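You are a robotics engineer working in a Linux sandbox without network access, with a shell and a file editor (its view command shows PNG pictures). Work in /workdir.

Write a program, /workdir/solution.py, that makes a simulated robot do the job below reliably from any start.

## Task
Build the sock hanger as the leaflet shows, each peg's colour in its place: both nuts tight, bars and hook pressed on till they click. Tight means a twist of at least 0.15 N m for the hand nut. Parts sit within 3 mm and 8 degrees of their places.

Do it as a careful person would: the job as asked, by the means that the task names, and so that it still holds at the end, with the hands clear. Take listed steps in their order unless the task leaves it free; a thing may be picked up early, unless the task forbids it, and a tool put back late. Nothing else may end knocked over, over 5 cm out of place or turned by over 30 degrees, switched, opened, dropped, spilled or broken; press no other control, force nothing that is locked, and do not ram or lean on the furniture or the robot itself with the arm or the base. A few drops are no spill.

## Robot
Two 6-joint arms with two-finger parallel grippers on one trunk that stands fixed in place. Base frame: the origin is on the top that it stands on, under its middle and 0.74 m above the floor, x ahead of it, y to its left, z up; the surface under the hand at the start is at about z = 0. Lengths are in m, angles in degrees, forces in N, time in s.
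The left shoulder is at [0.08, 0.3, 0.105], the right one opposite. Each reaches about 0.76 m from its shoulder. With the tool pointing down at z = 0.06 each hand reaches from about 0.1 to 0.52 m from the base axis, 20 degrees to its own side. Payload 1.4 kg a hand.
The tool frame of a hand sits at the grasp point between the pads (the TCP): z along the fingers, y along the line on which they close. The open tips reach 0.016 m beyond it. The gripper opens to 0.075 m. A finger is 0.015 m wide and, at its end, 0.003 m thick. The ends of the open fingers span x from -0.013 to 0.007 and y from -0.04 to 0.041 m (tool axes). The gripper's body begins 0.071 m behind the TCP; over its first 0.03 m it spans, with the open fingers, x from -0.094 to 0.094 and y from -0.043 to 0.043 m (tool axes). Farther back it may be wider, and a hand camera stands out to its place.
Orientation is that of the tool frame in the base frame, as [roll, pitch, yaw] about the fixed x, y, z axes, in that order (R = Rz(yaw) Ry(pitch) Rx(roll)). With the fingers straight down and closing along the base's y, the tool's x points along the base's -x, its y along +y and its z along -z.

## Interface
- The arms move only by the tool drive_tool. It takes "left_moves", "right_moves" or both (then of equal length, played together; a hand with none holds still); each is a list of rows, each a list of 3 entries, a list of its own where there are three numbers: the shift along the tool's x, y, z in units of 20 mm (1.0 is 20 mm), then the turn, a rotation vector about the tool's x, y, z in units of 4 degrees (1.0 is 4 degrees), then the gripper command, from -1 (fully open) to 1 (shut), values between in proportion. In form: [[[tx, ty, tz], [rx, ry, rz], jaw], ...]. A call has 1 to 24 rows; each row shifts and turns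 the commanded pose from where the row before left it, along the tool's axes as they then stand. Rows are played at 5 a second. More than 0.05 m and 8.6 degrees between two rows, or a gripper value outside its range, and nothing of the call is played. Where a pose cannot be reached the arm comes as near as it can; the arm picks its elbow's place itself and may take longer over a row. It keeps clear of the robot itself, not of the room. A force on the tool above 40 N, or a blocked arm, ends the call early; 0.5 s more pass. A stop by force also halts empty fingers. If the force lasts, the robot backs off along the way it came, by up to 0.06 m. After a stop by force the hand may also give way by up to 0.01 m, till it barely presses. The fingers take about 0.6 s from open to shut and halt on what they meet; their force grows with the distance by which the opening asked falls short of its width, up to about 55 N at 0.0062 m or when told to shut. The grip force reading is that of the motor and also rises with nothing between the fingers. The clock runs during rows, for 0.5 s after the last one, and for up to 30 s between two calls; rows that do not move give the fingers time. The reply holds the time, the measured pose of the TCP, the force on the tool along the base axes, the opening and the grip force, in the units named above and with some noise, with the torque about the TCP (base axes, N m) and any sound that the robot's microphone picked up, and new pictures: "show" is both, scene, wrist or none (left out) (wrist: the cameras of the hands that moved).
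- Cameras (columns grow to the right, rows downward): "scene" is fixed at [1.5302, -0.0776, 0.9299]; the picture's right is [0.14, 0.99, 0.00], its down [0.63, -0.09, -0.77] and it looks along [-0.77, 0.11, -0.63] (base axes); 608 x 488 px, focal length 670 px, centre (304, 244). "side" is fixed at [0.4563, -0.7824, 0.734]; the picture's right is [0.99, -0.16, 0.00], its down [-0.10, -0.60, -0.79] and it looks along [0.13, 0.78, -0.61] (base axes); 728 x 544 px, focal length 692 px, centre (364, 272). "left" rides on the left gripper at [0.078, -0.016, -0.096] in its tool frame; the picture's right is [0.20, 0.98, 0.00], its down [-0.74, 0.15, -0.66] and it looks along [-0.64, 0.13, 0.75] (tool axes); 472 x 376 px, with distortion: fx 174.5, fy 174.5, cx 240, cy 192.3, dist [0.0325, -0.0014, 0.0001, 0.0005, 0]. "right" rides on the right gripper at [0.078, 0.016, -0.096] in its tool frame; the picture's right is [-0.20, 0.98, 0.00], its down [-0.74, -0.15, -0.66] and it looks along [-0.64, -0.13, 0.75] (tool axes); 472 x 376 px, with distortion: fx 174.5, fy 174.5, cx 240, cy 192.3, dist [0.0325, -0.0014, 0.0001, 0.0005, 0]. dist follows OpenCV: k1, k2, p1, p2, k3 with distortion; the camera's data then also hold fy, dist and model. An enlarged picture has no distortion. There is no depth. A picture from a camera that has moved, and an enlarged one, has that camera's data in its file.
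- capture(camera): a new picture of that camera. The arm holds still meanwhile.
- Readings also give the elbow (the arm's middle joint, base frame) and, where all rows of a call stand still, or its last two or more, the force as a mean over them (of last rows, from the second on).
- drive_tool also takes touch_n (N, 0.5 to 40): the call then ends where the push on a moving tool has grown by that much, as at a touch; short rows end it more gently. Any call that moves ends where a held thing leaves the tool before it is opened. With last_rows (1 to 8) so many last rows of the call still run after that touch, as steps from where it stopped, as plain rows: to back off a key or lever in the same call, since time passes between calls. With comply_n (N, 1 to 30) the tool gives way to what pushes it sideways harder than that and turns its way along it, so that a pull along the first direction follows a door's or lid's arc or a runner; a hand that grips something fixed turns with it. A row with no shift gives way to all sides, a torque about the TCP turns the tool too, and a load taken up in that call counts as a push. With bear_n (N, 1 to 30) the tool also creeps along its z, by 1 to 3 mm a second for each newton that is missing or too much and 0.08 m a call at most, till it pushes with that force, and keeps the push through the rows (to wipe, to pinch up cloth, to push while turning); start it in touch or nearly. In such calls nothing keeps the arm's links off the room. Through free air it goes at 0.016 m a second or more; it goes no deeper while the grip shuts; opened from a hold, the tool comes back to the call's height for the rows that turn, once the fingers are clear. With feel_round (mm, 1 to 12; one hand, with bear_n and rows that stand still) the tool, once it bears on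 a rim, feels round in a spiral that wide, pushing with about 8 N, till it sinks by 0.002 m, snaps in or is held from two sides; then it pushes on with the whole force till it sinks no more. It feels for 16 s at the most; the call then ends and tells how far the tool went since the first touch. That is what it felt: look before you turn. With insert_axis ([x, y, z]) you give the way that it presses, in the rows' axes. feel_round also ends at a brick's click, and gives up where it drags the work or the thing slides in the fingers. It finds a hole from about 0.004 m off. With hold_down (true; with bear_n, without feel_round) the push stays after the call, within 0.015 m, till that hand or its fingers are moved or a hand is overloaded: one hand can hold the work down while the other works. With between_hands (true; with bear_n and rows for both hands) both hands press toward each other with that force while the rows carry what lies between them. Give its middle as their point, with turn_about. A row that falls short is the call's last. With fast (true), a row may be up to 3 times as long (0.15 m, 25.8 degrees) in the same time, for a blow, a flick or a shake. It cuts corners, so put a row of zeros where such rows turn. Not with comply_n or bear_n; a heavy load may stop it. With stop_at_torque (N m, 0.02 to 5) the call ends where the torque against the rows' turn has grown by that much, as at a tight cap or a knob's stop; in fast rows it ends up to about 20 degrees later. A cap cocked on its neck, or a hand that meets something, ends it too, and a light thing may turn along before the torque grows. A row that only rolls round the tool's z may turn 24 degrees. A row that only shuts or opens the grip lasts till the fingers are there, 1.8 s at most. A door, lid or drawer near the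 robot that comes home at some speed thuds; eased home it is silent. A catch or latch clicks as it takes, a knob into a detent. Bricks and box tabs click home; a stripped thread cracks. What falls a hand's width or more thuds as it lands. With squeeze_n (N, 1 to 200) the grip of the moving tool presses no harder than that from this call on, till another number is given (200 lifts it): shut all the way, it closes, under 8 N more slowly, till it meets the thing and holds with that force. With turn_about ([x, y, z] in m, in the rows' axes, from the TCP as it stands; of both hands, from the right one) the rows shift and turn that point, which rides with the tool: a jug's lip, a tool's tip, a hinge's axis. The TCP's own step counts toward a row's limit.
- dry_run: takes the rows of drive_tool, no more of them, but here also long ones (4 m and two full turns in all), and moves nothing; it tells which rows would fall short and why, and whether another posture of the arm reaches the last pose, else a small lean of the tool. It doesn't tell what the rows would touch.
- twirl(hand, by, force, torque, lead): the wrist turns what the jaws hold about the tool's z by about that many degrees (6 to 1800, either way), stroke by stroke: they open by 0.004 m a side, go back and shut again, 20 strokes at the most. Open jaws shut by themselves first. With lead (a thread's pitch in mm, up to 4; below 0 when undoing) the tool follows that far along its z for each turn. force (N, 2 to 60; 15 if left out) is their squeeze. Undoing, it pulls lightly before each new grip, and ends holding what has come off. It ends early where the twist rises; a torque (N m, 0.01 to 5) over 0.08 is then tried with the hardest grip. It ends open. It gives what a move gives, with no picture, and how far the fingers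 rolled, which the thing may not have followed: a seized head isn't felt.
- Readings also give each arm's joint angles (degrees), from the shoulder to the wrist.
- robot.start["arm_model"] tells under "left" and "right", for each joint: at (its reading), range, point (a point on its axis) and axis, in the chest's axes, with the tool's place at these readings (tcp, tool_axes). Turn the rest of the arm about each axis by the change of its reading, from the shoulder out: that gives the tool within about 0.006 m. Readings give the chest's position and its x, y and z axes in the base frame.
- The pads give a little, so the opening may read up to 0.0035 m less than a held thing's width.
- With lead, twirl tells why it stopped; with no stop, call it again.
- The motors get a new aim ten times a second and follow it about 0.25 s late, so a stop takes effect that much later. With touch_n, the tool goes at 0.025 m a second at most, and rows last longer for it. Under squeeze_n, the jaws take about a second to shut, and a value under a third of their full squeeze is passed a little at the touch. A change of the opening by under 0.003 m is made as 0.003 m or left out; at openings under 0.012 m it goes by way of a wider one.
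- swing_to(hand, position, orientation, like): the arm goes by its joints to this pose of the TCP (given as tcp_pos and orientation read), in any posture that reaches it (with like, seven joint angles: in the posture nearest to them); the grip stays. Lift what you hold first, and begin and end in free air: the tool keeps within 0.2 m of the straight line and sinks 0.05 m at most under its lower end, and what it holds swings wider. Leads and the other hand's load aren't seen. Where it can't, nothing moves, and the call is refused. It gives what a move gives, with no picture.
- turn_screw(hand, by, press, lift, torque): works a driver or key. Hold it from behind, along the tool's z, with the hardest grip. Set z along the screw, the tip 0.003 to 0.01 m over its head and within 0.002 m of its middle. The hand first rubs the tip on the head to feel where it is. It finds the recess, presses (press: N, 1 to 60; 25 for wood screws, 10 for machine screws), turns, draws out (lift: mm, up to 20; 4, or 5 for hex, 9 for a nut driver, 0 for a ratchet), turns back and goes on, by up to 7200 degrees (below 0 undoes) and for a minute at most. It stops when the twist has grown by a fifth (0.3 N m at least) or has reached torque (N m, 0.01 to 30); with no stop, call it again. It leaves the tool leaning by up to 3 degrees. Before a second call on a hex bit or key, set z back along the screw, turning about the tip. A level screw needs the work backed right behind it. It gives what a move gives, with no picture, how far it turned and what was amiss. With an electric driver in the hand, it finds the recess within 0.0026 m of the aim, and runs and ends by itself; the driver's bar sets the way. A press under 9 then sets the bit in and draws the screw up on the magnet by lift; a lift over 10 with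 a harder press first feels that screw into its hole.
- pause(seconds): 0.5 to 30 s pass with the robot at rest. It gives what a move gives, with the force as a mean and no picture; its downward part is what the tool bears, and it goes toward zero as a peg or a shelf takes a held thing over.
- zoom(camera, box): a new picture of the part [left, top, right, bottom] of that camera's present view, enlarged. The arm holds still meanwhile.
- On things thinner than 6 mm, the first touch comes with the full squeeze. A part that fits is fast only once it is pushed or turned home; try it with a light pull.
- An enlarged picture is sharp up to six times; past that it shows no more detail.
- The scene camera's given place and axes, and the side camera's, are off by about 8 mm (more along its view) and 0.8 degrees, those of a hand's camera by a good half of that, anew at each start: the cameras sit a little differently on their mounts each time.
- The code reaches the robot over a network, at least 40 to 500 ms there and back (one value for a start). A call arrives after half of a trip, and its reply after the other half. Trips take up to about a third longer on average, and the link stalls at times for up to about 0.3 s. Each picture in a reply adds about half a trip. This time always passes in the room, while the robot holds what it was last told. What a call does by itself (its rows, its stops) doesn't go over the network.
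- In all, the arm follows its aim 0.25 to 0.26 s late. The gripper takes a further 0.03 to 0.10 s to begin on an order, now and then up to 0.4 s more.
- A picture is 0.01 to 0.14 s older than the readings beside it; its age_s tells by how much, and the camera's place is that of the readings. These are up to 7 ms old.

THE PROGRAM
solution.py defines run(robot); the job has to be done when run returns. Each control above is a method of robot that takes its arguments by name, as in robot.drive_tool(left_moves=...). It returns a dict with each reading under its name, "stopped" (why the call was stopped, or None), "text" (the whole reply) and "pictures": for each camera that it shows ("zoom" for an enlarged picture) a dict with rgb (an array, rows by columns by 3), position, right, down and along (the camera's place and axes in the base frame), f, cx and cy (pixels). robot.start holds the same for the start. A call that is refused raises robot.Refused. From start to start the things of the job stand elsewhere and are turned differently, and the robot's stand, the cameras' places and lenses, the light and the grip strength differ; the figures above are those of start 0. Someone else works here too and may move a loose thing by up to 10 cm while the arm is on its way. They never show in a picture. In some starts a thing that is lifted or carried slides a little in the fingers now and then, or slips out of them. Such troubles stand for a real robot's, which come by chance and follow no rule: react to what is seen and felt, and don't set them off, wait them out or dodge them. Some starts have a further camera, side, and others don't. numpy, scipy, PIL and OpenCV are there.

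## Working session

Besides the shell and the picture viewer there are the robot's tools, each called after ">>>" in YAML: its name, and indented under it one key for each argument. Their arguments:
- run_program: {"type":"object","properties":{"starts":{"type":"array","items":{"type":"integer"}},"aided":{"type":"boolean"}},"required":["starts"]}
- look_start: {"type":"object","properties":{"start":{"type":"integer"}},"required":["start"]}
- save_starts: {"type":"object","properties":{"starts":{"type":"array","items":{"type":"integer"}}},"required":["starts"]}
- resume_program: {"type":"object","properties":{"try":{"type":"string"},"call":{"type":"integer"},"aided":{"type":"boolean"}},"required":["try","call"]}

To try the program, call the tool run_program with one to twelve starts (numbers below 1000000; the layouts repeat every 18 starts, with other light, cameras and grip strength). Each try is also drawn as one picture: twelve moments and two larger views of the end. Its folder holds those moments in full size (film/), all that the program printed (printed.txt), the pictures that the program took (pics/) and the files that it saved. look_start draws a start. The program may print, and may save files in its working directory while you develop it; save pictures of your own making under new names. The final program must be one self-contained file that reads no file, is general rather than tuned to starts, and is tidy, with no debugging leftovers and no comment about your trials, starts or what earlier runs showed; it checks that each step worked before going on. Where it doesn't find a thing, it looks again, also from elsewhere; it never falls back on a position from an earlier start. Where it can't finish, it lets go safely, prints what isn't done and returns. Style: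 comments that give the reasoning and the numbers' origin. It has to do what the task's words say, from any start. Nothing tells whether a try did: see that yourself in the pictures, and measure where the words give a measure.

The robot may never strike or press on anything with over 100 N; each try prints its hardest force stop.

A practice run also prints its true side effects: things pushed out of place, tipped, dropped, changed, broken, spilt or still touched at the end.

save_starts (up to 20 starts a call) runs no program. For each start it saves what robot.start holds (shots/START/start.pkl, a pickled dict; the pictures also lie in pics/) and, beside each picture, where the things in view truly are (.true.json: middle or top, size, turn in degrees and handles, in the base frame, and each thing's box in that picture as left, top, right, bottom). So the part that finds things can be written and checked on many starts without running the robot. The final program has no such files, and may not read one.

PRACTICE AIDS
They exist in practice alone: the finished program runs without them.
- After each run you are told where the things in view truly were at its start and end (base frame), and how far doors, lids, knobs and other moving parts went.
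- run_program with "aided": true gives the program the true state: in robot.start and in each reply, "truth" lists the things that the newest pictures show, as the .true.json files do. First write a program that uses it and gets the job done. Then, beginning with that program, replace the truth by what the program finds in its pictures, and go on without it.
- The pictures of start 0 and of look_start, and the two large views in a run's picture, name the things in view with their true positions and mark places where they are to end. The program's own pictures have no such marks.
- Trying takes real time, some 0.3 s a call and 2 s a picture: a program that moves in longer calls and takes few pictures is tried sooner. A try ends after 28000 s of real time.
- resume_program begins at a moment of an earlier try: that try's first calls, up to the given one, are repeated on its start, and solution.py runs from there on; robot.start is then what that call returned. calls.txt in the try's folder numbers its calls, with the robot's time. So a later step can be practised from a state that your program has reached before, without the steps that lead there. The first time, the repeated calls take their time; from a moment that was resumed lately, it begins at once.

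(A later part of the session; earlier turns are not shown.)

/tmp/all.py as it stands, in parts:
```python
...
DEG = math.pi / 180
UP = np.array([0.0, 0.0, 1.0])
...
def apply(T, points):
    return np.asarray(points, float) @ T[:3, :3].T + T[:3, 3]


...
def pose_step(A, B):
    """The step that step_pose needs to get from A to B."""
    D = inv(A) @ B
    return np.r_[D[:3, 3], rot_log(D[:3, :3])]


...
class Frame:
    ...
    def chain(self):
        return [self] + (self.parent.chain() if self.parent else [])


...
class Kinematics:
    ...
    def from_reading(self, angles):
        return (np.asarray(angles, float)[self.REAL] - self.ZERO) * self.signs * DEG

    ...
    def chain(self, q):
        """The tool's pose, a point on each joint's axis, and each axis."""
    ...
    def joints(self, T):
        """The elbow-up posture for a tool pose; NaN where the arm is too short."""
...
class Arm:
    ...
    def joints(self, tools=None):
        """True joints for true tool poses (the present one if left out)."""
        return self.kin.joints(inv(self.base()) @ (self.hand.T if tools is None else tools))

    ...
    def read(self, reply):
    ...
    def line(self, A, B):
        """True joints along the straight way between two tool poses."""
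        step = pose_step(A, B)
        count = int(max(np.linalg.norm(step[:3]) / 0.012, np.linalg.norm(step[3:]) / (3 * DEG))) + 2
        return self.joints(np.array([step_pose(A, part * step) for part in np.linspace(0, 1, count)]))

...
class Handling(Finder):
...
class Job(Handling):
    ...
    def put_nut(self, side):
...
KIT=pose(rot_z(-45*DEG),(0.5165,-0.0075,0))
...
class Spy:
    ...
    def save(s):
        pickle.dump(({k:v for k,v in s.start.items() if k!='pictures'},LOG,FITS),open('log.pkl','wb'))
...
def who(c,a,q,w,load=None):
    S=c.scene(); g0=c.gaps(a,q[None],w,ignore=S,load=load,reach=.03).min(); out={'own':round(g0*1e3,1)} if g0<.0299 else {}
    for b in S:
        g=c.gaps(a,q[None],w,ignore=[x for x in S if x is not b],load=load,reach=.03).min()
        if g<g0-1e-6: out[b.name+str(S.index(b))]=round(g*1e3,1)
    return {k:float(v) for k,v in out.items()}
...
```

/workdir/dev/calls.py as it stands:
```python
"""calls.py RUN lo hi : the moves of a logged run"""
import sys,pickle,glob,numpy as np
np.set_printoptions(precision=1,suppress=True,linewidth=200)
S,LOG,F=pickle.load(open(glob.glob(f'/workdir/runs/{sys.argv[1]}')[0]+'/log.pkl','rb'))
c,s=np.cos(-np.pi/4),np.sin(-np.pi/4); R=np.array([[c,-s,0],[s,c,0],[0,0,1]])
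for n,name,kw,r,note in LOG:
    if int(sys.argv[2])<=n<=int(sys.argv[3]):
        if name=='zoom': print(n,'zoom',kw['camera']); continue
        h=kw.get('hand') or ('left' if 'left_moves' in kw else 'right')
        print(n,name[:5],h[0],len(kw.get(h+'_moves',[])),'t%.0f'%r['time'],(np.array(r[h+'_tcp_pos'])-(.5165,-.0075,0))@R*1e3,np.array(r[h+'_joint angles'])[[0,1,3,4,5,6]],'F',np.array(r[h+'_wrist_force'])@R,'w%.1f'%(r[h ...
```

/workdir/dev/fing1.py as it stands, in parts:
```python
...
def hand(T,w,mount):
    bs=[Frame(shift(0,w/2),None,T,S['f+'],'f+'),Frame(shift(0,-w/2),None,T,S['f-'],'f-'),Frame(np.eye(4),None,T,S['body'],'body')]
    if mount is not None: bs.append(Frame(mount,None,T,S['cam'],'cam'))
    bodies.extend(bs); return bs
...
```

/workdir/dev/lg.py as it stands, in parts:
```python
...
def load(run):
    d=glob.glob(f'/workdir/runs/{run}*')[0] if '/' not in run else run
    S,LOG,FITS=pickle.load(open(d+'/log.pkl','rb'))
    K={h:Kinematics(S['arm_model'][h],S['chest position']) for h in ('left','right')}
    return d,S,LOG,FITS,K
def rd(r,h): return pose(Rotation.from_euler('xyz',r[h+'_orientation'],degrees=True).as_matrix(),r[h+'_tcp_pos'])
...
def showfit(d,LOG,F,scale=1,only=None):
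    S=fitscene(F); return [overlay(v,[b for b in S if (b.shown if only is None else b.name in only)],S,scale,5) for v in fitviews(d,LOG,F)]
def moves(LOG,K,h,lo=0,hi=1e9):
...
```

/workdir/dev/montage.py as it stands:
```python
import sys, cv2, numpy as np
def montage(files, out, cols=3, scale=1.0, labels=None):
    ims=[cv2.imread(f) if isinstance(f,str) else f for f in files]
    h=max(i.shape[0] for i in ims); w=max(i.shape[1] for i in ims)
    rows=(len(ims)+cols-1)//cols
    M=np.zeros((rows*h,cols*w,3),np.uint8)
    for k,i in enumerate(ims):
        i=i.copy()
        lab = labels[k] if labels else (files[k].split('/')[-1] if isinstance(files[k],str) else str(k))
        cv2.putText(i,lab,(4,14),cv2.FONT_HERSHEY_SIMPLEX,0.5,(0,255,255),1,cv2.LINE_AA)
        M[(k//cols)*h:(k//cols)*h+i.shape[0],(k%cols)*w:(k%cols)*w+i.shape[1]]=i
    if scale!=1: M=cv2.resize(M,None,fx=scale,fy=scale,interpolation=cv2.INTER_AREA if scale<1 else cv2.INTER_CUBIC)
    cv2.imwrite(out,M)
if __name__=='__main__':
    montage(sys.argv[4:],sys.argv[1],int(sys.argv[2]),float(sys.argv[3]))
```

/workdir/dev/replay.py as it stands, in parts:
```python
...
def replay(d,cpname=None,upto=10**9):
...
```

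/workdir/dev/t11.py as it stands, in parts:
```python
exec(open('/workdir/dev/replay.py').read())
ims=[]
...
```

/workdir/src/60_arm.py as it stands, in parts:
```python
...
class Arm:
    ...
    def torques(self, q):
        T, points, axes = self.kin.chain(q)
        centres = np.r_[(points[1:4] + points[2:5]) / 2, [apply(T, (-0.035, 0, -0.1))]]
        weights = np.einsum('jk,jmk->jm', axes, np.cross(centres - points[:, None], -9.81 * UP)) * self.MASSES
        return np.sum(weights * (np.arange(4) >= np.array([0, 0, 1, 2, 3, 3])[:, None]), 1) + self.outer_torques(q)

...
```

```bash
cd /workdir && grep -v "\] fit " runs/038_start8/trace.txt | awk '/plan nut/{n++} n==3' | head -16 | cut -c1-200; grep -A3 "^\[55[5-9] " runs/038_start8/trace.txt | head; cat dev/lg.py
```

```text
[516 769s] plan nut 3.0 179 [('left', [29.0, 100.0, 8.0], (50, -11)), ('left', [-39.0, 0.0, 105.0], (50, 20))]
[522 785s]   grip [-0.18 -0.09 -0.48]
[530 794s]   over [-0.63 -0.66  0.64] aside [0. 0.] roll 0.7
[533 795s]   peck [ 0.51 -0.34 -3.49] seen [ 0.27  0.04 -1.63] [ 1.42 -0.89  0.19] base [-0.08 -0.07 -0.71  0.    0.01 -0.01]
[534 797s]   over [-2.37  0.28  3.94] aside [-0.16 -0.02] roll 0.7
[537 798s]   peck [ 2.03  0.2  -1.78] seen [ 1.93  0.53 -0.42] [ 1.56 -1.21 -0.24] base [-0.2  -0.13 -0.67  0.    0.02 -0.  ]
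[538 800s]   over [-3.39  0.22  2.35] aside [-1.13 -0.29] roll 0.7
[541 801s]   peck [ 0.83  0.13 -2.18] seen [1.58 0.68 0.3 ] [ 1.12 -1.1   0.1 ] base [ 0.2   0.04 -0.48  0.01  0.02 -0.02]
[542 803s]   over [-2.8  -1.53  3.75] aside [-1.76 -0.56] roll 0.7
[545 804s]   peck [ 0.31 -0.36 -0.38] seen [ 1.27  0.06 -0.69] [ 1.32 -1.27 -0.24] base [-0.3  -0.05 -0.49 -0.    0.02 -0.01]
[548 806s]   over [-2.85 -0.87  4.01] aside [-2.14 -0.58] roll 0.7
[551 808s]   peck [ 0.88 -0.47 -0.42] seen [ 1.32 -0.08  0.39] [ 1.44 -1.52 -0.08] base [-0.18 -0.06 -0.   -0.04  0.03 -0.  ]
[552 810s]   over [-3.63 -1.31  5.16] aside [-2.53 -0.56] roll 0.7
[555 811s]   peck [-0.01 -0.   -0.86] seen [ 0.76 -0.03 -0.04] [ 0.77 -1.35 -0.03] base [-0.24 -0.04 -0.55  0.01  0.02 -0.01]
[556 813s]   over [-3.48 -0.45  5.37] aside [-2.76 -0.55] roll 0.7
[559 814s]   peck [-0.59 -0.01 -0.92] seen [0.74 0.33 1.06] [ 0.67 -1.38  0.05] base [-0.15 -0.01 -0.47 -0.    0.02 -0.01]
[555 811s] fit 203 0.77/962 left:1.5,0.2 cam:0.3,0.0 nut:0.6,0.6(0.75/75) spine:0.6,0.0(0.92/128) cpu0.2
[555 811s]   peck [-0.01 -0.   -0.86] seen [ 0.76 -0.03 -0.04] [ 0.77 -1.35 -0.03] base [-0.24 -0.04 -0.55  0.01  0.02 -0.01]
[556 813s]   over [-3.48 -0.45  5.37] aside [-2.76 -0.55] roll 0.7
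[559 814s] fit 204 0.76/966 left:1.4,0.1 cam:0.1,0.0 nut:0.9,0.5(0.80/76) spine:0.5,0.0(0.89/132) cpu0.2
[559 814s]   peck [-0.59 -0.01 -0.92] seen [0.74 0.33 1.06] [ 0.67 -1.38  0.05] base [-0.15 -0.01 -0.47 -0.    0.02 -0.01]
[560 816s]   over [-4.03 -0.77  4.57] aside [-2.98 -0.65] roll 0.7
[563 817s] fit 205 0.76/967 left:1.5,0.3 cam:0.2,0.0 nut:0.2,0.6(0.78/78) spine:0.4,0.0(0.92/130) cpu0.2
[563 817s]   peck [-0.22 -0.14 -1.05] seen [0.9  0.28 0.46] [ 1.11 -1.62 -0.1 ] base [-0.27 -0.07 -0.29 -0.01  0.03 -0.01]
exec(open('/workdir/dev/sim.py').read())
def load(run):
    d=glob.glob(f'/workdir/runs/{run}*')[0] if '/' not in run else run
    S,LOG,FITS=pickle.load(open(d+'/log.pkl','rb'))
    K={h:Kinematics(S['arm_model'][h],S['chest position']) for h in ('left','right')}
    return d,S,LOG,FITS,K
def rd(r,h): return pose(Rotation.from_euler('xyz',r[h+'_orientation'],degrees=True).as_matrix(),r[h+'_tcp_pos'])
def picfiles(d,LOG):
    """call number -> zoom file"""
    fs=sorted(glob.glob(d+'/pics/*_zoom.png'),key=lambda f:int(os.path.basename(f).split('_')[0])); ns=[e[0] for e in LOG if e[1]=='zoom']
    return dict(zip(ns,fs[len(fs)-len(ns):]))
ALL=dict(SHAPES,trunk=TRUNK_SHAPE,foot=FOOT_SHAPE)
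def fitscene(F):
    out=[];nf=nl=0
    for name,T,shown,free in F['bodies']:
        if name=='finger': sh=FINGER_SHAPES[(-1,1)[nf%2]]; nf+=1
        elif name=='link': sh=LINK_SHAPES[nl%3]; nl+=1
        elif name=='palm': sh=palm_shape(pose(pos=(.078,0,-.096)))
        else: sh=ALL[name]
        b=Frame(T,None,None,sh,name); b.shown=shown; out.append(b)
    return out
def fitviews(d,LOG,F):
    pf=picfiles(d,LOG); return [View(loadpic(pf[call]),Frame(E)) for call,pic,E in F['views'] if call in pf]
def showfit(d,LOG,F,scale=1,only=None):
    S=fitscene(F); return [overlay(v,[b for b in S if (b.shown if only is None else b.name in only)],S,scale,5) for v in fitviews(d,LOG,F)]
def moves(LOG,K,h,lo=0,hi=1e9):
    prev=None
    for n,name,kw,r,note in LOG:
        if name=='zoom' or h+'_tcp_pos' not in r: continue
        T=rd(r,h); q=K[h].joints(T)
        if lo<=n<=hi and (kw.get('hand')==h or h+'_moves' in kw):
            s=f"{n} {name[:5]} q{q/DEG} kit{(inv(KIT)@T)[:3,3]*1e3}"
            if name=='swing_to':
                a=K[h].from_reading(kw['like']); s+=f" aim-prev{(a-prev)/DEG if prev is not None else ''} aim-q{(a-q)/DEG}"
            print(s,r[h+'_wrist_force'])
        prev=q
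```

```bash
cd /workdir && python3 dev/calls.py 038_start8 578 599 | grep -v zoom | cut -c1-150; cat > /tmp/a2.py <<'EOF'
exec(open('/workdir/dev/lg.py').read())
from montage import montage
d,S,LOG,F,K=load('038_start8')
ims=[]
for n in (533,587,599):
    f=[x for x in F if x['n']==n][-1]
    o=showfit(d,LOG,f,1,('nut','spine'))
    ims+=[cv2.resize(i,(600,int(600*i.shape[0]/i.shape[1]))) for i in o]
h=min(i.shape[0] for i in ims)
cv2.imwrite('view/m43.png',np.vstack([np.hstack([i[:h] for i in ims[k::2]]) for k in (0,1)]))
moves(LOG,K,'left',578,599)
EOF
cd /workdir && PYTHONPATH=dev python3 /tmp/a2.py | cut -c1-200
```

```text
578 swing l 0 t829 [-45.4  -9.6 155.2] [35.6 13.1 99.1 11.8 96.8  7.9] F [ 0.1  0.1 -2.6] w19.9   
579 swing l 0 t830 [-44.6  -9.3 148. ] [ 35.6  13.2 100.9   9.2  97.    8. ] F [-1.6  0.   0.6] w19.9   
582 swing l 0 t832 [-46.1  -9.9 154.8] [35.6 13.  99.2 12.  96.9  7.8] F [-1.5  0.1 -2.7] w19.9   
585 swing l 0 t834 [-44.3  -7.4 148.8] [ 35.3  13.3 100.8   9.2  96.7   7.9] F [-0.2  0.2  2. ] w19.9   
588 swing l 0 t836 [-46.2  -9.8 154.9] [35.6 13.2 98.6 12.7 96.8  7.8] F [ 0.6 -0.4 -2.3] w19.8   
589 swing l 0 t837 [-44.3 -11.5 147.7] [ 35.8  13.2 101.1   9.   96.8   8.1] F [0.1 1.  1.9] w19.8   
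592 swing l 0 t839 [-46.5  -7.1 154.7] [35.3 13.3 98.6 12.5 96.8  7.8] F [-4.9 -1.3 -2.2] w19.8   
593 swing l 0 t840 [-45.2  -8.1 145.3] [ 35.4  13.5 101.    9.4  96.8   8.1] F [0.7 0.7 3.4] w19.8   
596 swing l 0 t842 [-46.2  -7.8 156.5] [35.3 13.1 98.5 12.7 96.5  7.9] F [ 4.2  0.1 -1. ] w19.8   
597 swing l 0 t843 [-44.3  -7.4 149.1] [ 35.4  13.2 100.8   9.2  96.9   7.9] F [-0.1  0.   2.8] w19.8   Traceback (most recent call last):
  File "/tmp/a2.py", line 1, in <module>
    exec(open('/workdir/dev/lg.py').read())
    ~~~~^^^^^^^^^^^^^^^^^^^^^^^^^^^^^^^^^^^
  File "<string>", line 1, in <module>
  File "<string>", line 2, in <module>
  File "<string>", line 3, in <module>
  File "/workdir/src/10_math.py", line 5, in <module>
    import cv2
ModuleNotFoundError: No module named 'cv2'
```

```bash
cd /workdir && sed -i 's/^from montage import montage//' /tmp/a2.py && python3 /tmp/a2.py | cut -c1-200
```

```text
578 swing q[-35.61  13.05  99.13  11.74  -6.82  -7.91] kit[-45.4   -9.62 155.2 ] aim-prev[-0.04 -0.44 -3.14  3.75  0.65 -0.35] aim-q[-0.1  -0.38 -0.91  0.68  0.42 -0.33] [0.1, 0.0, -2.6]
579 swing q[-35.65  13.23 100.93   9.27  -7.06  -8.05] kit[-44.62  -9.26 148.  ] aim-prev[ 0.03  1.04  2.61 -3.49 -0.07 -0.35] aim-q[ 0.07  0.86  0.82 -1.02  0.17 -0.21] [-1.1, 1.1, 0.6]
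582 swing q[-35.66  13.03  99.1   12.02  -6.88  -7.81] kit[-46.1  -9.9 154.8] aim-prev[ 0.03 -1.51 -2.76  3.22  0.65  0.52] aim-q[ 0.04 -1.31 -0.94  0.47  0.47  0.29] [-1.0, 1.1, -2.7]
585 swing q[-35.31  13.27 100.79   9.23  -6.59  -7.83] kit[-44.26  -7.35 148.8 ] aim-prev[ 0.55  1.23  2.4  -3.42  0.61  0.04] aim-q[ 0.2   0.99  0.71 -0.62  0.32  0.06] [0.0, 0.3, 2.0]
588 swing q[-35.62  13.22  98.56  12.77  -6.81  -7.81] kit[-46.24  -9.76 154.9 ] aim-prev[-0.61 -1.43 -2.83  3.63 -0.77  0.01] aim-q[-0.31 -1.39 -0.6   0.09 -0.55 -0.01] [0.1, -0.7, -2.3]
589 swing q[-35.82  13.15 101.2    8.94  -6.82  -8.11] kit[-44.26 -11.46 147.7 ] aim-prev[-0.34  0.95  2.98 -4.13 -0.08 -0.4 ] aim-q[-0.13  1.02  0.34 -0.29 -0.07 -0.1 ] [0.8, 0.6, 1.9]
592 swing q[-35.33  13.24  98.65  12.56  -6.83  -7.8 ] kit[-46.46  -7.14 154.7 ] aim-prev[ 0.77  0.6  -3.27  3.95 -0.03  0.61] aim-q[ 0.27  0.5  -0.72  0.33 -0.02  0.3 ] [-4.4, 2.5, -2.2]
593 swing q[-35.42  13.5  100.87   9.53  -6.78  -8.08] kit[-45.18  -8.13 145.3 ] aim-prev[ 0.02  0.88  2.85 -3.87 -0.03 -0.41] aim-q[ 0.11  0.62  0.63 -0.84 -0.08 -0.13] [1.0, 0.0, 3.4]
596 swing q[-35.28  13.1   98.51  12.69  -6.48  -7.86] kit[-46.24  -7.78 156.5 ] aim-prev[ 0.01 -1.64 -3.06  3.42  0.52  0.56] aim-q[-0.14 -1.25 -0.69  0.26  0.22  0.34] [3.0, -2.9, -1.0]
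597 swing q[-35.42  13.23 100.82   9.16  -6.96  -7.98] kit[-44.26  -7.35 149.1 ] aim-prev[-0.01  1.1   2.89 -3.95 -0.9   0.03] aim-q[ 0.13  0.97  0.57 -0.43 -0.41  0.15] [-0.1, 0.1, 2.8]
```

View /workdir/view/m43.png

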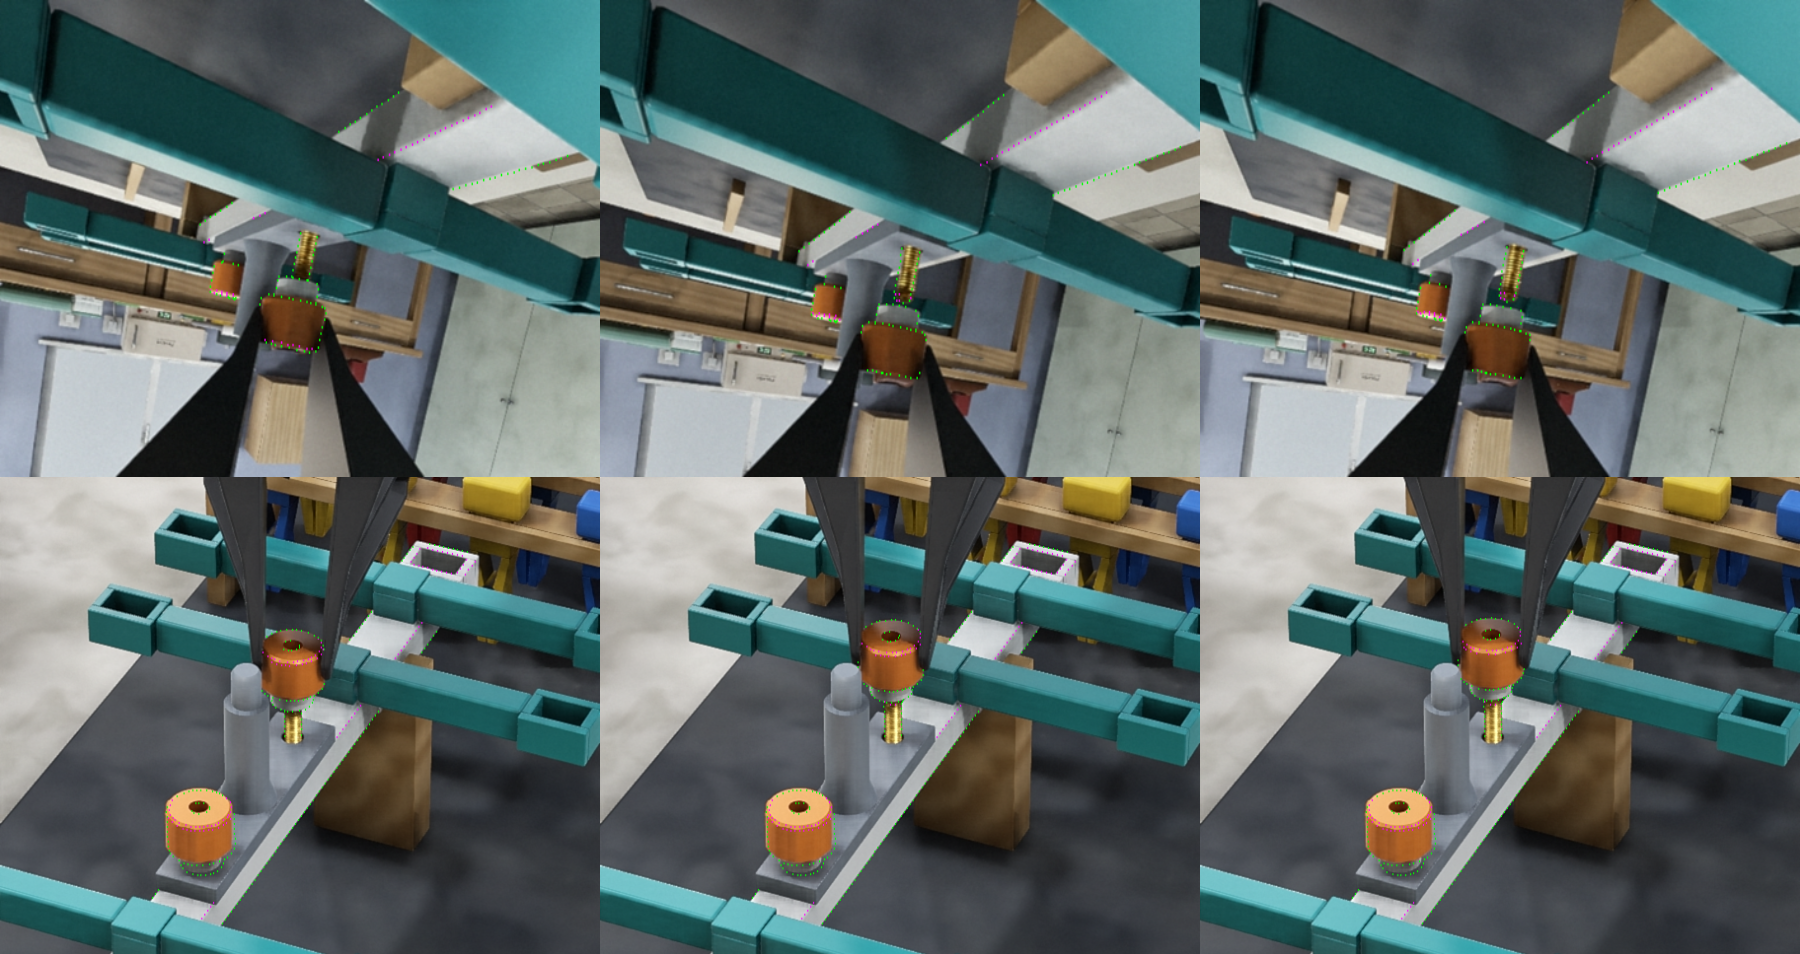

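```bash
cd /workdir && cat > /tmp/a3.py <<'EOF'
exec(open('/workdir/dev/replay.py').read())
c=replay('038_start8','nut1')
L,R=c.arms
_w=Handling.watch
def w(self,arm,base,point,doubt=1.0,pressed=False):
    h0=arm.hand.T.copy(); f=_w(self,arm,base,point,doubt,pressed)
    print(Spy.me.n,pressed,'hand moved',pose_step(h0,arm.hand.T)*MMD,(arm.hand.T-h0)[:3,3]@KIT[:3,:3]*1e3,{k:v for k,v in who(self,arm,arm.joints(),arm.width).items() if v<10})
    return f
Handling.watch=w
Spy.me.r.upto=600
try: c.put_nut(-1)
except BaseException as e: print('exc',repr(e))
EOF
python3 /tmp/a3.py | cut -c1-200
```

```text
527 False hand moved [-2.02 -0.22 -1.53 -0.11  0.29  0.01] [ 0.2  -0.2   2.53] {}
530 False hand moved [-0.17 -0.27  1.24  0.14 -0.1   0.13] [ 1.13  0.11 -0.58] {}
533 True hand moved [-0.86  0.4  -0.69 -0.06 -0.05  0.03] [-0.22  0.39  1.09] {'spine2': 8.5}
537 True hand moved [-0.9   0.28  0.48  0.05 -0.26  0.36] [0.75 0.59 0.45] {'spine2': 9.6}
541 True hand moved [-1.61  0.08 -0.45 -0.08 -0.16  0.09] [0.47 0.32 1.58] {'spine2': 9.2}
545 True hand moved [0.14 0.19 1.64 0.01 0.09 0.19] [ 1.13  0.57 -1.06] {'spine2': 8.9}
548 False hand moved [-1.25 -0.7   0.14  0.17 -0.01  0.05] [ 1.03 -0.33  0.95] {}
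551 True hand moved [-0.46  0.25 -0.07 -0.16 -0.02  0.15] [0.11 0.32 0.41] {'spine2': 9.8}
555 True hand moved [-0.15 -0.23 -0.27  0.08  0.08  0.02] [-0.05 -0.25  0.29] {'spine2': 9.2}
559 True hand moved [-1.29 -0.19 -0.89  0.04 -0.14  0.07] [ 0.09 -0.12  1.58] {}
563 True hand moved [-1.01 -0.04 -0.46  0.04 -0.11  0.12] [0.21 0.07 1.09] {'spine2': 9.7}
566 False hand moved [-0.61  0.12 -0.81 -0.2   0.04 -0.13] [-0.32  0.04  0.97] {}
569 True hand moved [-0.76  0.01  0.41  0.05 -0.09  0.11] [0.73 0.29 0.37] {'spine2': 9.3}
573 True hand moved [-1.38  0.08 -1.43  0.02 -0.12  0.1 ] [-0.35 -0.02  1.96] {}
577 True hand moved [ 0.94  0.23  0.73 -0.04  0.07  0.15] [-0.04  0.21 -1.19] {'spine2': 8.3}
581 True hand moved [-1.26 -0.01 -1.55  0.03 -0.11  0.04] [-0.47 -0.16  1.93] {}
584 False hand moved [-0.68  0.02 -1.1  -0.07 -0.01 -0.09] [-0.45 -0.13  1.21] {}
587 True hand moved [-0.95  0.1  -0.79 -0.12 -0.1   0.09] [-0.11  0.09  1.23] {}
591 True hand moved [-1.48  0.18 -1.39 -0.03 -0.08  0.14] [-0.3   0.13  2.01] {}
595 True hand moved [-1.12 -0.36 -1.55  0.06 -0.11  0.06] [-0.42 -0.51  1.84] {'spine2': 8.5}
599 True hand moved [-1.57 -1.08 -1.71  0.2  -0.07  0.1 ] [-0.07 -1.14  2.29] {}
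the nut did not go in
exc End('end of log')
```

```bash
cd /workdir && cat > dev/pk.sh <<'EOF'
#!/bin/bash
# pk.sh RUN kind nth : the pecks of one placement, compactly
grep -v "\] fit " /workdir/runs/$1/trace.txt | awk -v k="plan $2" -v n=$3 'index($0,"] plan "){on=0} index($0,k){i++; if(i==n)on=1} on' | sed -E 's/ +/ /g; s/\[ /[/g; s/ \]/]/g; s/ [0-9]+s\]/]/; s/ roll.*//' | awk '/ over /{o=$0; next} / peck /{sub(/^\[[0-9]+\]/,""); print o, $0; next} {print}' | cut -c1-${4:-175}
EOF
chmod +x dev/pk.sh; dev/pk.sh 038_start3 bar 3; dev/pk.sh 038_start3 bar 4; dev/pk.sh 038_start10 bar 1; dev/pk.sh 038_start10 bar 4 | head -22
```

```text
[118] plan bar 3.5 88 [('right', [306.0, 0.0, 20.0], (56, 90)), ('right', [80.0, -0.0, 91.0], (56, 89))]
[125] grip [0.13 -0.3 0.55]
[133] over [0.04 0.47 5.42] aside [0. 0.]  peck [0.19 0.92 -3.12] seen [-0.45 0.77 -1.07] [0.53 -0.31 0.13] base [-0.31 0.01 -2.1 -0.14 0.15 0.04]
[137] over [-1.13 -2.23 1.12] aside [0.27 -0.46]  peck [0.99 1.2 -1.95] seen [0.1 1.47 -0.92] [0.59 -0.81 0.47] base [-0.29 -0.01 -1.11 -0.04 0.17 -0.02]
[141] over [-0.17 -2.72 3.29] aside [0.22 -1.2]  peck [1.47 0.44 -2.28] seen [0.88 0.6 -0.79] [0.52 -0.54 0.35] base [-0.28 -0.03 -1.33 0. 0.13 -0.07]
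[145] over [-1.81 -3.06 3.59] aside [-0.14 -1.44]  peck [0.28 0.35 -2.29] seen [0.39 -0.03 -0.97] [0.73 -0.63 0.45] base [-0.24 -0.05 -0.72 -0.04 0.13 -0.07]
[151] over [0.1 -3.41 3.88] aside [-0.25 -1.43]  peck [1.25 0.86 -1.52] seen [1.29 1.16 -0.62] [0.7 -0.62 0.16] base [-0.4 -0.08 -0.95 0.01 0.09 -0.05]
[155] over [-1.91 -3.23 5.93] aside [-0.64 -1.78]  peck [1.2 0.05 -1.8] seen [1.45 0.1 -0.72] [0.69 -0.74 0.09] base [-0.41 -0.03 -0.96 -0.03 0.09 -0.05]
[159] over [-2.26 -2.21 6.11] aside [-1.08 -1.81]  peck [-0.37 -0.31 -3.57] seen [-0.47 -0.62 -2.18] [0.55 -0.45 0.33] base [-0.31 -0.04 -1.02 -0.05 0.09 -0.05]
[166] bar [0.3 0.22 1.23 -0.48 0.78 0.1] spine [0.15 0.13 0.04 0.47 0.08 -0.15]
[166] plan bar 4.7 108 [('right', [347.0, 0.0, 20.0], (56, 90)), ('right', [135.0, -0.0, 91.0], (56, 89))]
[172] grip [0.3 0.77 1.09]
[180] over [-1.14 -0.19 0.47] aside [0. 0.]  peck [-0.27 2.57 -0.39] seen [0.43 2.47 1.15] [0.55 -0.81 0.18] base [-0.35 -0. -0.74 0.02 0.27 0.01]
[184] over [-2.37 -2.76 2.97] aside [-0.26 -1.48]  peck [0.04 0.28 0.16] seen [1.4 0.61 0.88] [0.48 -0.79 0.1] base [-0.45 -0.05 -0.52 0.01 0.28 0.01]
[188] over [-0.76 -2.8 5.72] aside [-0.96 -1.79]  peck [-0.38 0.01 0.22] seen [2.5 1.64 0.73] [0.74 -1.3 -0.27] base [-0.34 -0.13 -0.63 0.02 0.25 -0.03]
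[192] over [-2.43 -2.8 6.05] aside [-1.96 -2.44]  peck [-0.82 -1.06 -0.55] seen [-0.33 -0.42 0.52] [0.65 -1.17 -0.04] base [-0.17 -0.03 -0.44 0. 0.24 -0.02]
[198] over [-1.26 -3.19 4.67] aside [-1.86 -2.31]  peck [-1.21 0.37 0.01] seen [-0.58 1.11 1.39] [0.82 -0.97 0.13] base [-0.27 -0.05 -0.69 0.01 0.16 -0.05]
[202] over [-3.11 -3.02 7.41] aside [-1.68 -2.65]  peck [-1.47 -1.66 -1.84] seen [-0.85 -0.64 -0.55] [0.73 -0.72 -0.01] base [-0.34 -0.06 -0.51 0. 0.12 -0.03]
[206] over [-0.04 -3.16 5.48] aside [-1.43 -2.46]  peck [-0.39 -0.71 -0.72] seen [0.21 0.13 -2.9] [0.76 -0.71 -0.1] base [-0.36 -0.09 -0.51 0.02 0.12 -0.04]
[213] bar [0.24 0.46 1.34 -0.48 1.17 0.98] spine [-0.06 0.13 0.19 0.51 0.12 -0.09]
[213] checkpoint loose
[213] cpu 8
[76] plan bar 2.7 32 [('right', [224.0, -0.0, 20.0], (56, 90)), ('right', [-135.0, 0.0, 91.0], (56, 90))]
[85] grip [-0.31 0.26 -0.88]
[93] over [1.51 -2.06 3.87] aside [0. 0.]  peck [0.48 1.76 -0.22] seen [0.5 1.36 1.03] [-0.99 -0.2 -0.21] base [-0.12 -0.08 -0.04 -0.07 -0.04 -0.02]
[97] over [0. -3.21 3.67] aside [-0.3 -0.82]  peck [0.54 1.89 0.07] seen [-0.02 1.66 1.08] [-1.02 0.27 -0.02] base [0.02 -0.11 -0.83 -0.17 0. 0.05]
[101] over [-0.37 -3.19 4.68] aside [-0.29 -1.64]  peck [0. 0.45 0.21] seen [-1.09 0.53 0.94] [-1.02 -0.03 0.12] base [0.03 -0.14 -0.1 -0.22 0.05 0.05]
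[105] over [-1.02 -2.84 4.22] aside [0.15 -1.85]  peck [0.13 0.06 0.64] seen [-1.74 0.3 1.13] [-1.1 0.17 0.3] base [0.04 -0.14 -0.12 -0.16 0.05 0.04]
[111] over [-2.4 -3.53 3.85] aside [0.67 -1.95]  peck [1.12 0.15 0.84] seen [2.43 -0.49 2.11] [-0.97 -0.08 -0.08] base [-0.13 -0.07 -0.39 -0.13 0.01 0.01]
[115] over [0.66 -3.72 5.96] aside [-0.06 -1.8]  peck [-0. 0.07 -0.57] seen [0.97 -0.24 -0.04] [-0.88 -0.26 0.07] base [-0.12 -0.11 -0.09 -0.11 -0. 0.]
[119] over [-1.55 -2.81 5.9] aside [-0.35 -1.73]  peck [-0.71 0.33 -0.29] seen [0.19 -0.19 -0.93] [-0.84 -4.01 0.15] base [-0.16 -0.1 -0.31 -0.12 0.03 -0.01]
[123] over [0.08 -2.24 5.83] aside [-0.41 -1.67]  peck [0.7 0.36 -0.5] seen [0.64 -0.42 -0.69] [-0.7 -3.94 0.07] base [-0.08 -0.12 -0.17 -0.16 0.07 -0.01]
[129] over [-1.81 -2.29 5.35] aside [-0.6 -1.55]  peck [-1.56 1.01 -0.05] seen [0.69 0.59 0.73] [-0.9 -0.74 -0.08] base [-0.25 -0.12 -0.24 -0.16 -0.01 0.01]
[133] over [-0.19 -2.4 7.91] aside [-0.8 -1.72]  peck [-0.6 0.9 -1.25] seen [0.22 0.5 -1.19] [-0.82 -3.67 -0.04] base [-0.29 -0.06 -0.44 -0.19 0.06 -0.01]
[137] over [-0.1 -1.96 7.82] aside [-0.87 -1.87]  peck [-1.08 0. -0.35] seen [0.02 -0.51 0.48] [-0.79 0.01 0.29] base [-0.17 -0.06 -0.38 -0.15 0.03 0.01]
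[141] over [-0.42 -2.45 5.86] aside [-0.88 -1.72]  peck [-0.18 0.75 -0.38] seen [1.61 0.21 -1.99] [0.12 -0.3 0.58] base [-0.24 -0.08 -0.36 -0.14 0.08 0.01]
[148] bar [0.05 -0.1 1.05 0.53 -0.72 0.06] spine [-0.2 -0.52 0.12 0.47 0.04 0.01]
[194] plan bar 19.9 76 [('right', [347.0, -0.0, 20.0], (59, 90)), ('right', [135.0, -0.0, 91.0], (60, 90))]
```

```bash
cd /workdir && cat > /tmp/a4.py <<'EOF'
exec(open('/workdir/dev/lg.py').read())
import re
W,H=300,260
img=np.full((H*4,W*6,3),255,np.uint8)
for row,st in enumerate((2,3,8,10)):
  d,S,LOG,F,K=load(f'/workdir/runs/038_start{st}')
  push=set(int(m) for m in re.findall(r'\[(\d+) \d+s\]   push',open(d+'/trace.txt').read()))
  for hi,h in enumerate(('left','right')):
    prev=None; D=[]
    for n,name,kw,r,note in LOG:
        if name=='zoom' or h+'_tcp_pos' not in r: continue
        q=K[h].joints(rd(r,h))
        if name=='swing_to' and kw['hand']==h and n not in push and prev is not None:
            a=K[h].from_reading(kw['like']); D.append(np.r_[a-prev,q-prev]/DEG)
        prev=q
    D=np.array(D)
    for j in (1,2,3):
        x0,y0=(hi*3+j-1)*W,row*H; s=40
        cv2.rectangle(img,(x0,y0),(x0+W,y0+H),(0,0,0),1)
        for g in range(-3,4):
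            cv2.line(img,(x0+W//2+g*s,y0),(x0+W//2+g*s,y0+H),(220,220,220) if g else (150,150,150),1); cv2.line(img,(x0,y0+H//2+g*s),(x0+W,y0+H//2+g*s),(220,220,220) if g else (150,150,150),1)
        cv2.putText(img,f'{st} {h} j{j+1}',(x0+4,y0+16),0,.5,(0,0,0))
        for p in D.reshape(-1,12):
            x,y=p[j],p[6+j]
            if abs(x)<3.7 and abs(y)<3.2: cv2.circle(img,(int(x0+W//2+x*s),int(y0+H//2-y*s)),2,(200,0,0),-1)
cv2.imwrite('view/m44.png',img)
EOF
python3 /tmp/a4.py
```

```text
(no output)
```

View /workdir/view/m44.png

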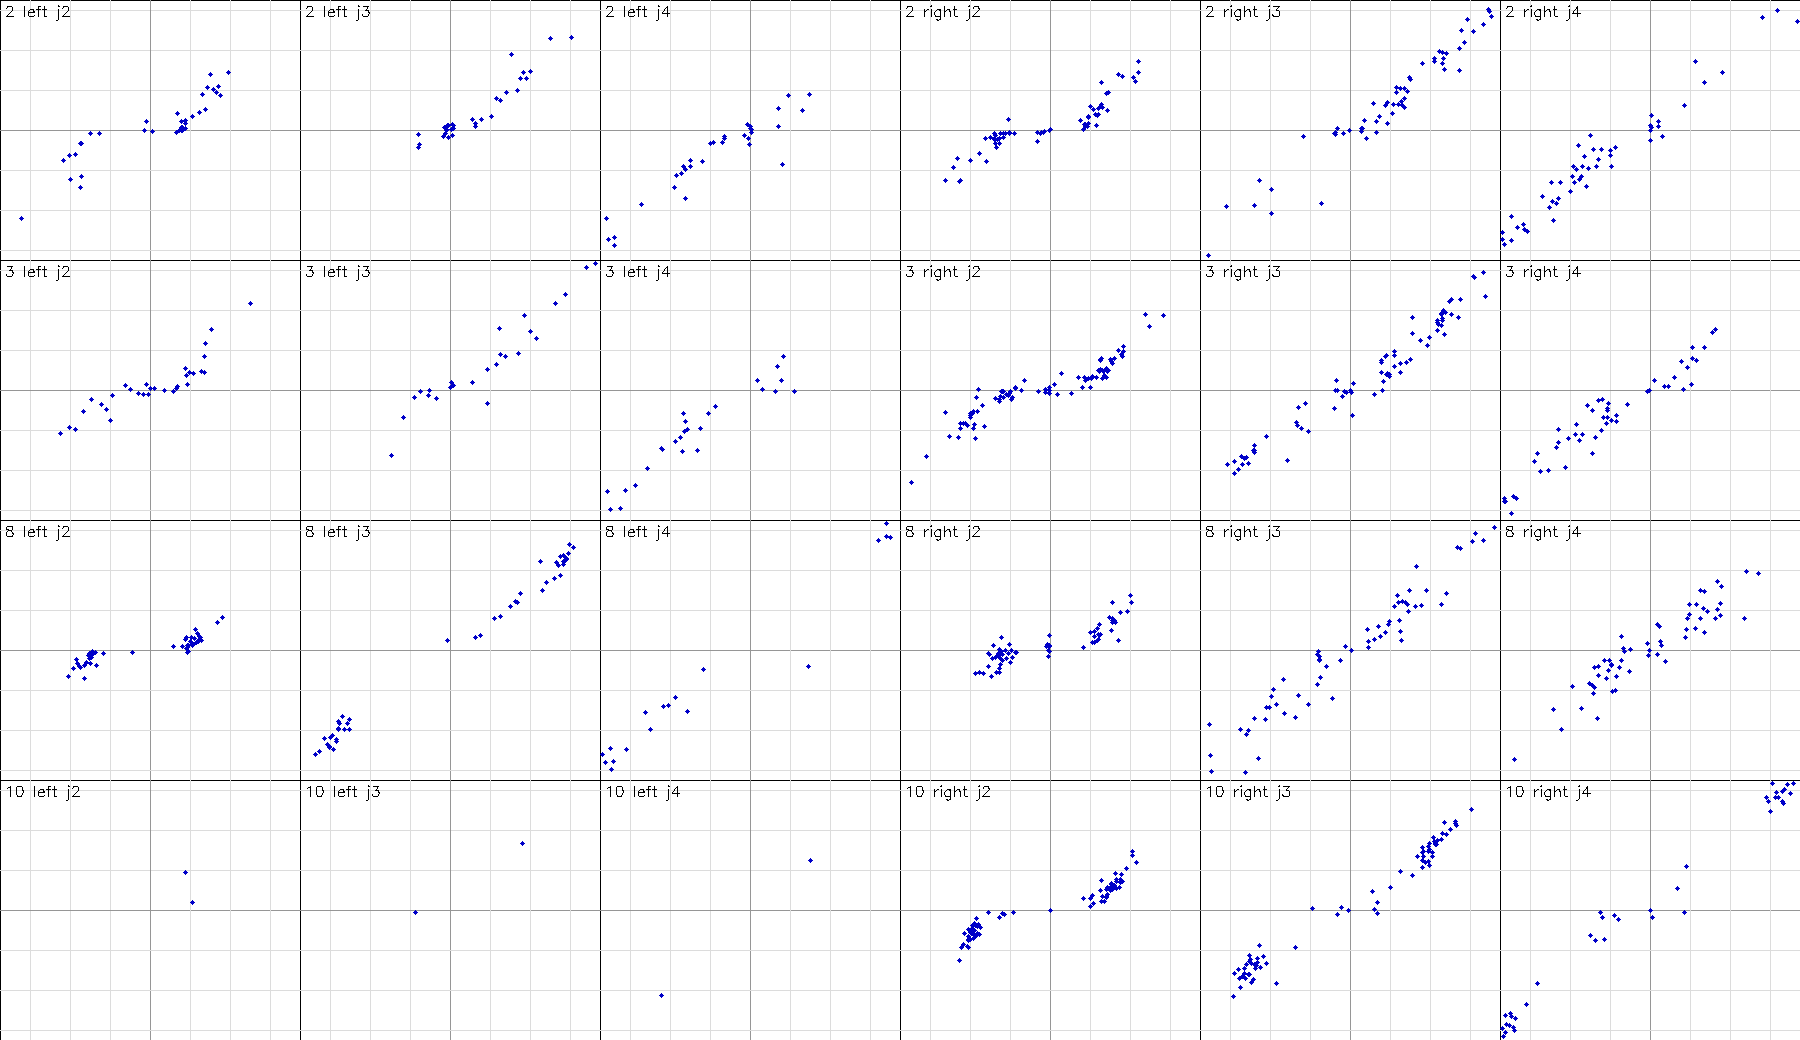

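```bash
cd /workdir && cat > /tmp/a5.py <<'EOF'
exec(open('/workdir/dev/lg.py').read())
import re
M=np.array([1.3, 0.85, 0.8, 0.8])
def torques(kin,q):
    T, points, axes = kin.chain(q)
    centres = np.r_[(points[1:4] + points[2:5]) / 2, [apply(T, (-0.035, 0, -0.1))]]
    w = np.einsum('jk,jmk->jm', axes, np.cross(centres - points[:, None], -9.81 * UP)) * M
    return np.sum(w * (np.arange(4) >= np.array([0, 0, 1, 2, 3, 3])[:, None]), 1)
ALLD=[]
for st in (1,2,3,4,5,6,8,9,10,11):
  d,S,LOG,F,K=load(f'/workdir/runs/038_start{st}'+'')
  tr=open(d+'/trace.txt').read()
  bad=set(int(m) for m in re.findall(r'\[(\d+) \d+s\]   push',tr))|set(int(m)-k for m in re.findall(r'\[(\d+) \d+s\]   peck',tr) for k in (2,4))
  for hi,h in enumerate(('left','right')):
    prev=None
    for n,name,kw,r,note in LOG:
        if name=='zoom' or h+'_tcp_pos' not in r: continue
        q=K[h].joints(rd(r,h))
        if name=='swing_to' and kw['hand']==h and n not in bad and prev is not None:
            a=K[h].from_reading(kw['like']); ALLD.append(np.r_[st,hi,(a-q)/DEG,(q-prev)/DEG,torques(K[h],q),q/DEG])
        prev=q
D=np.array(ALLD); np.save('/tmp/lag.npy',D)
W,H=450,400; img=np.full((H*2,W*3,3),255,np.uint8)
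col={s:tuple(int(x) for x in np.random.default_rng(s+3).integers(0,230,3)) for s in range(12)}
for j in range(6):
    x0,y0=j%3*W,j//3*H; t=np.abs(D[:,14+j]) if j else np.abs(D[:,15]); tm=t.max()*1.05+1e-6
    cv2.rectangle(img,(x0,y0),(x0+W,y0+H),(0,0,0),1)
    for g in range(-4,5): cv2.line(img,(x0,y0+H//2+g*45),(x0+W,y0+H//2+g*45),(220,220,220) if g else (120,120,120),1)
    cv2.putText(img,f'j{j+1} |tau| 0..{tm:.1f}, grid .5 deg',(x0+4,y0+16),0,.5,(0,0,0))
    for p,tt in zip(D,t):
        if abs(p[8+j])>.2 and abs(p[2+j])<2.2:
            c=(int(x0+tt/tm*W),int(y0+H//2-p[2+j]*90))
            cv2.circle(img,c,2,col[int(p[0])],-1 if p[8+j]>0 else 1)
    ok=np.abs(D[:,8+j])>.2; w=np.sign(D[:,8+j])
    for nm,X in (('const',np.c_[w*0+1,w]),('load',np.c_[w*0+1,D[:,14+j],w,w*t])):
        b=np.linalg.lstsq(X[ok],D[ok,2+j],rcond=None)[0]; res=D[:,2+j]-X@b
        r2=[]
        for s in set(D[:,0]):
            for h in (0,1):
                k=ok&(D[:,0]==s)&(D[:,1]==h)
                if k.sum()>12: Y=np.c_[w*0+1,w][k]; r2+=list(res[k]-Y@np.linalg.lstsq(Y,res[k],rcond=None)[0])
        print(j+1,nm,np.round(b,3),ok.sum(),'sd %.3f'%res[ok].std(),'per-start %.3f'%np.std(r2))
cv2.imwrite('view/m45.png',img)
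EOF
python3 /tmp/a5.py
```

```text
1 const [0.   0.25] 390 sd 0.116 per-start 0.103
1 load [ 0.   -0.    0.21  0.01] 390 sd 0.115 per-start 0.103
2 const [-0.31  0.95] 450 sd 0.340 per-start 0.299
2 load [-0.25 -0.01  0.64  0.03] 450 sd 0.327 per-start 0.284
3 const [-0.14  0.56] 591 sd 0.407 per-start 0.369
3 load [ 2.58 -0.47 -1.85  0.41] 591 sd 0.379 per-start 0.360
4 const [-0.21  0.43] 630 sd 0.416 per-start 0.392
4 load [ 0.   -0.25  0.38  0.06] 630 sd 0.411 per-start 0.389
5 const [-0.03  0.34] 376 sd 0.243 per-start 0.217
5 load [-0.03 -0.01  0.35 -0.12] 376 sd 0.242 per-start 0.216
6 const [-0.    0.25] 371 sd 0.215 per-start 0.168
6 load [-0.01 -5.48  0.29 -6.31] 371 sd 0.198 per-start 0.169
```

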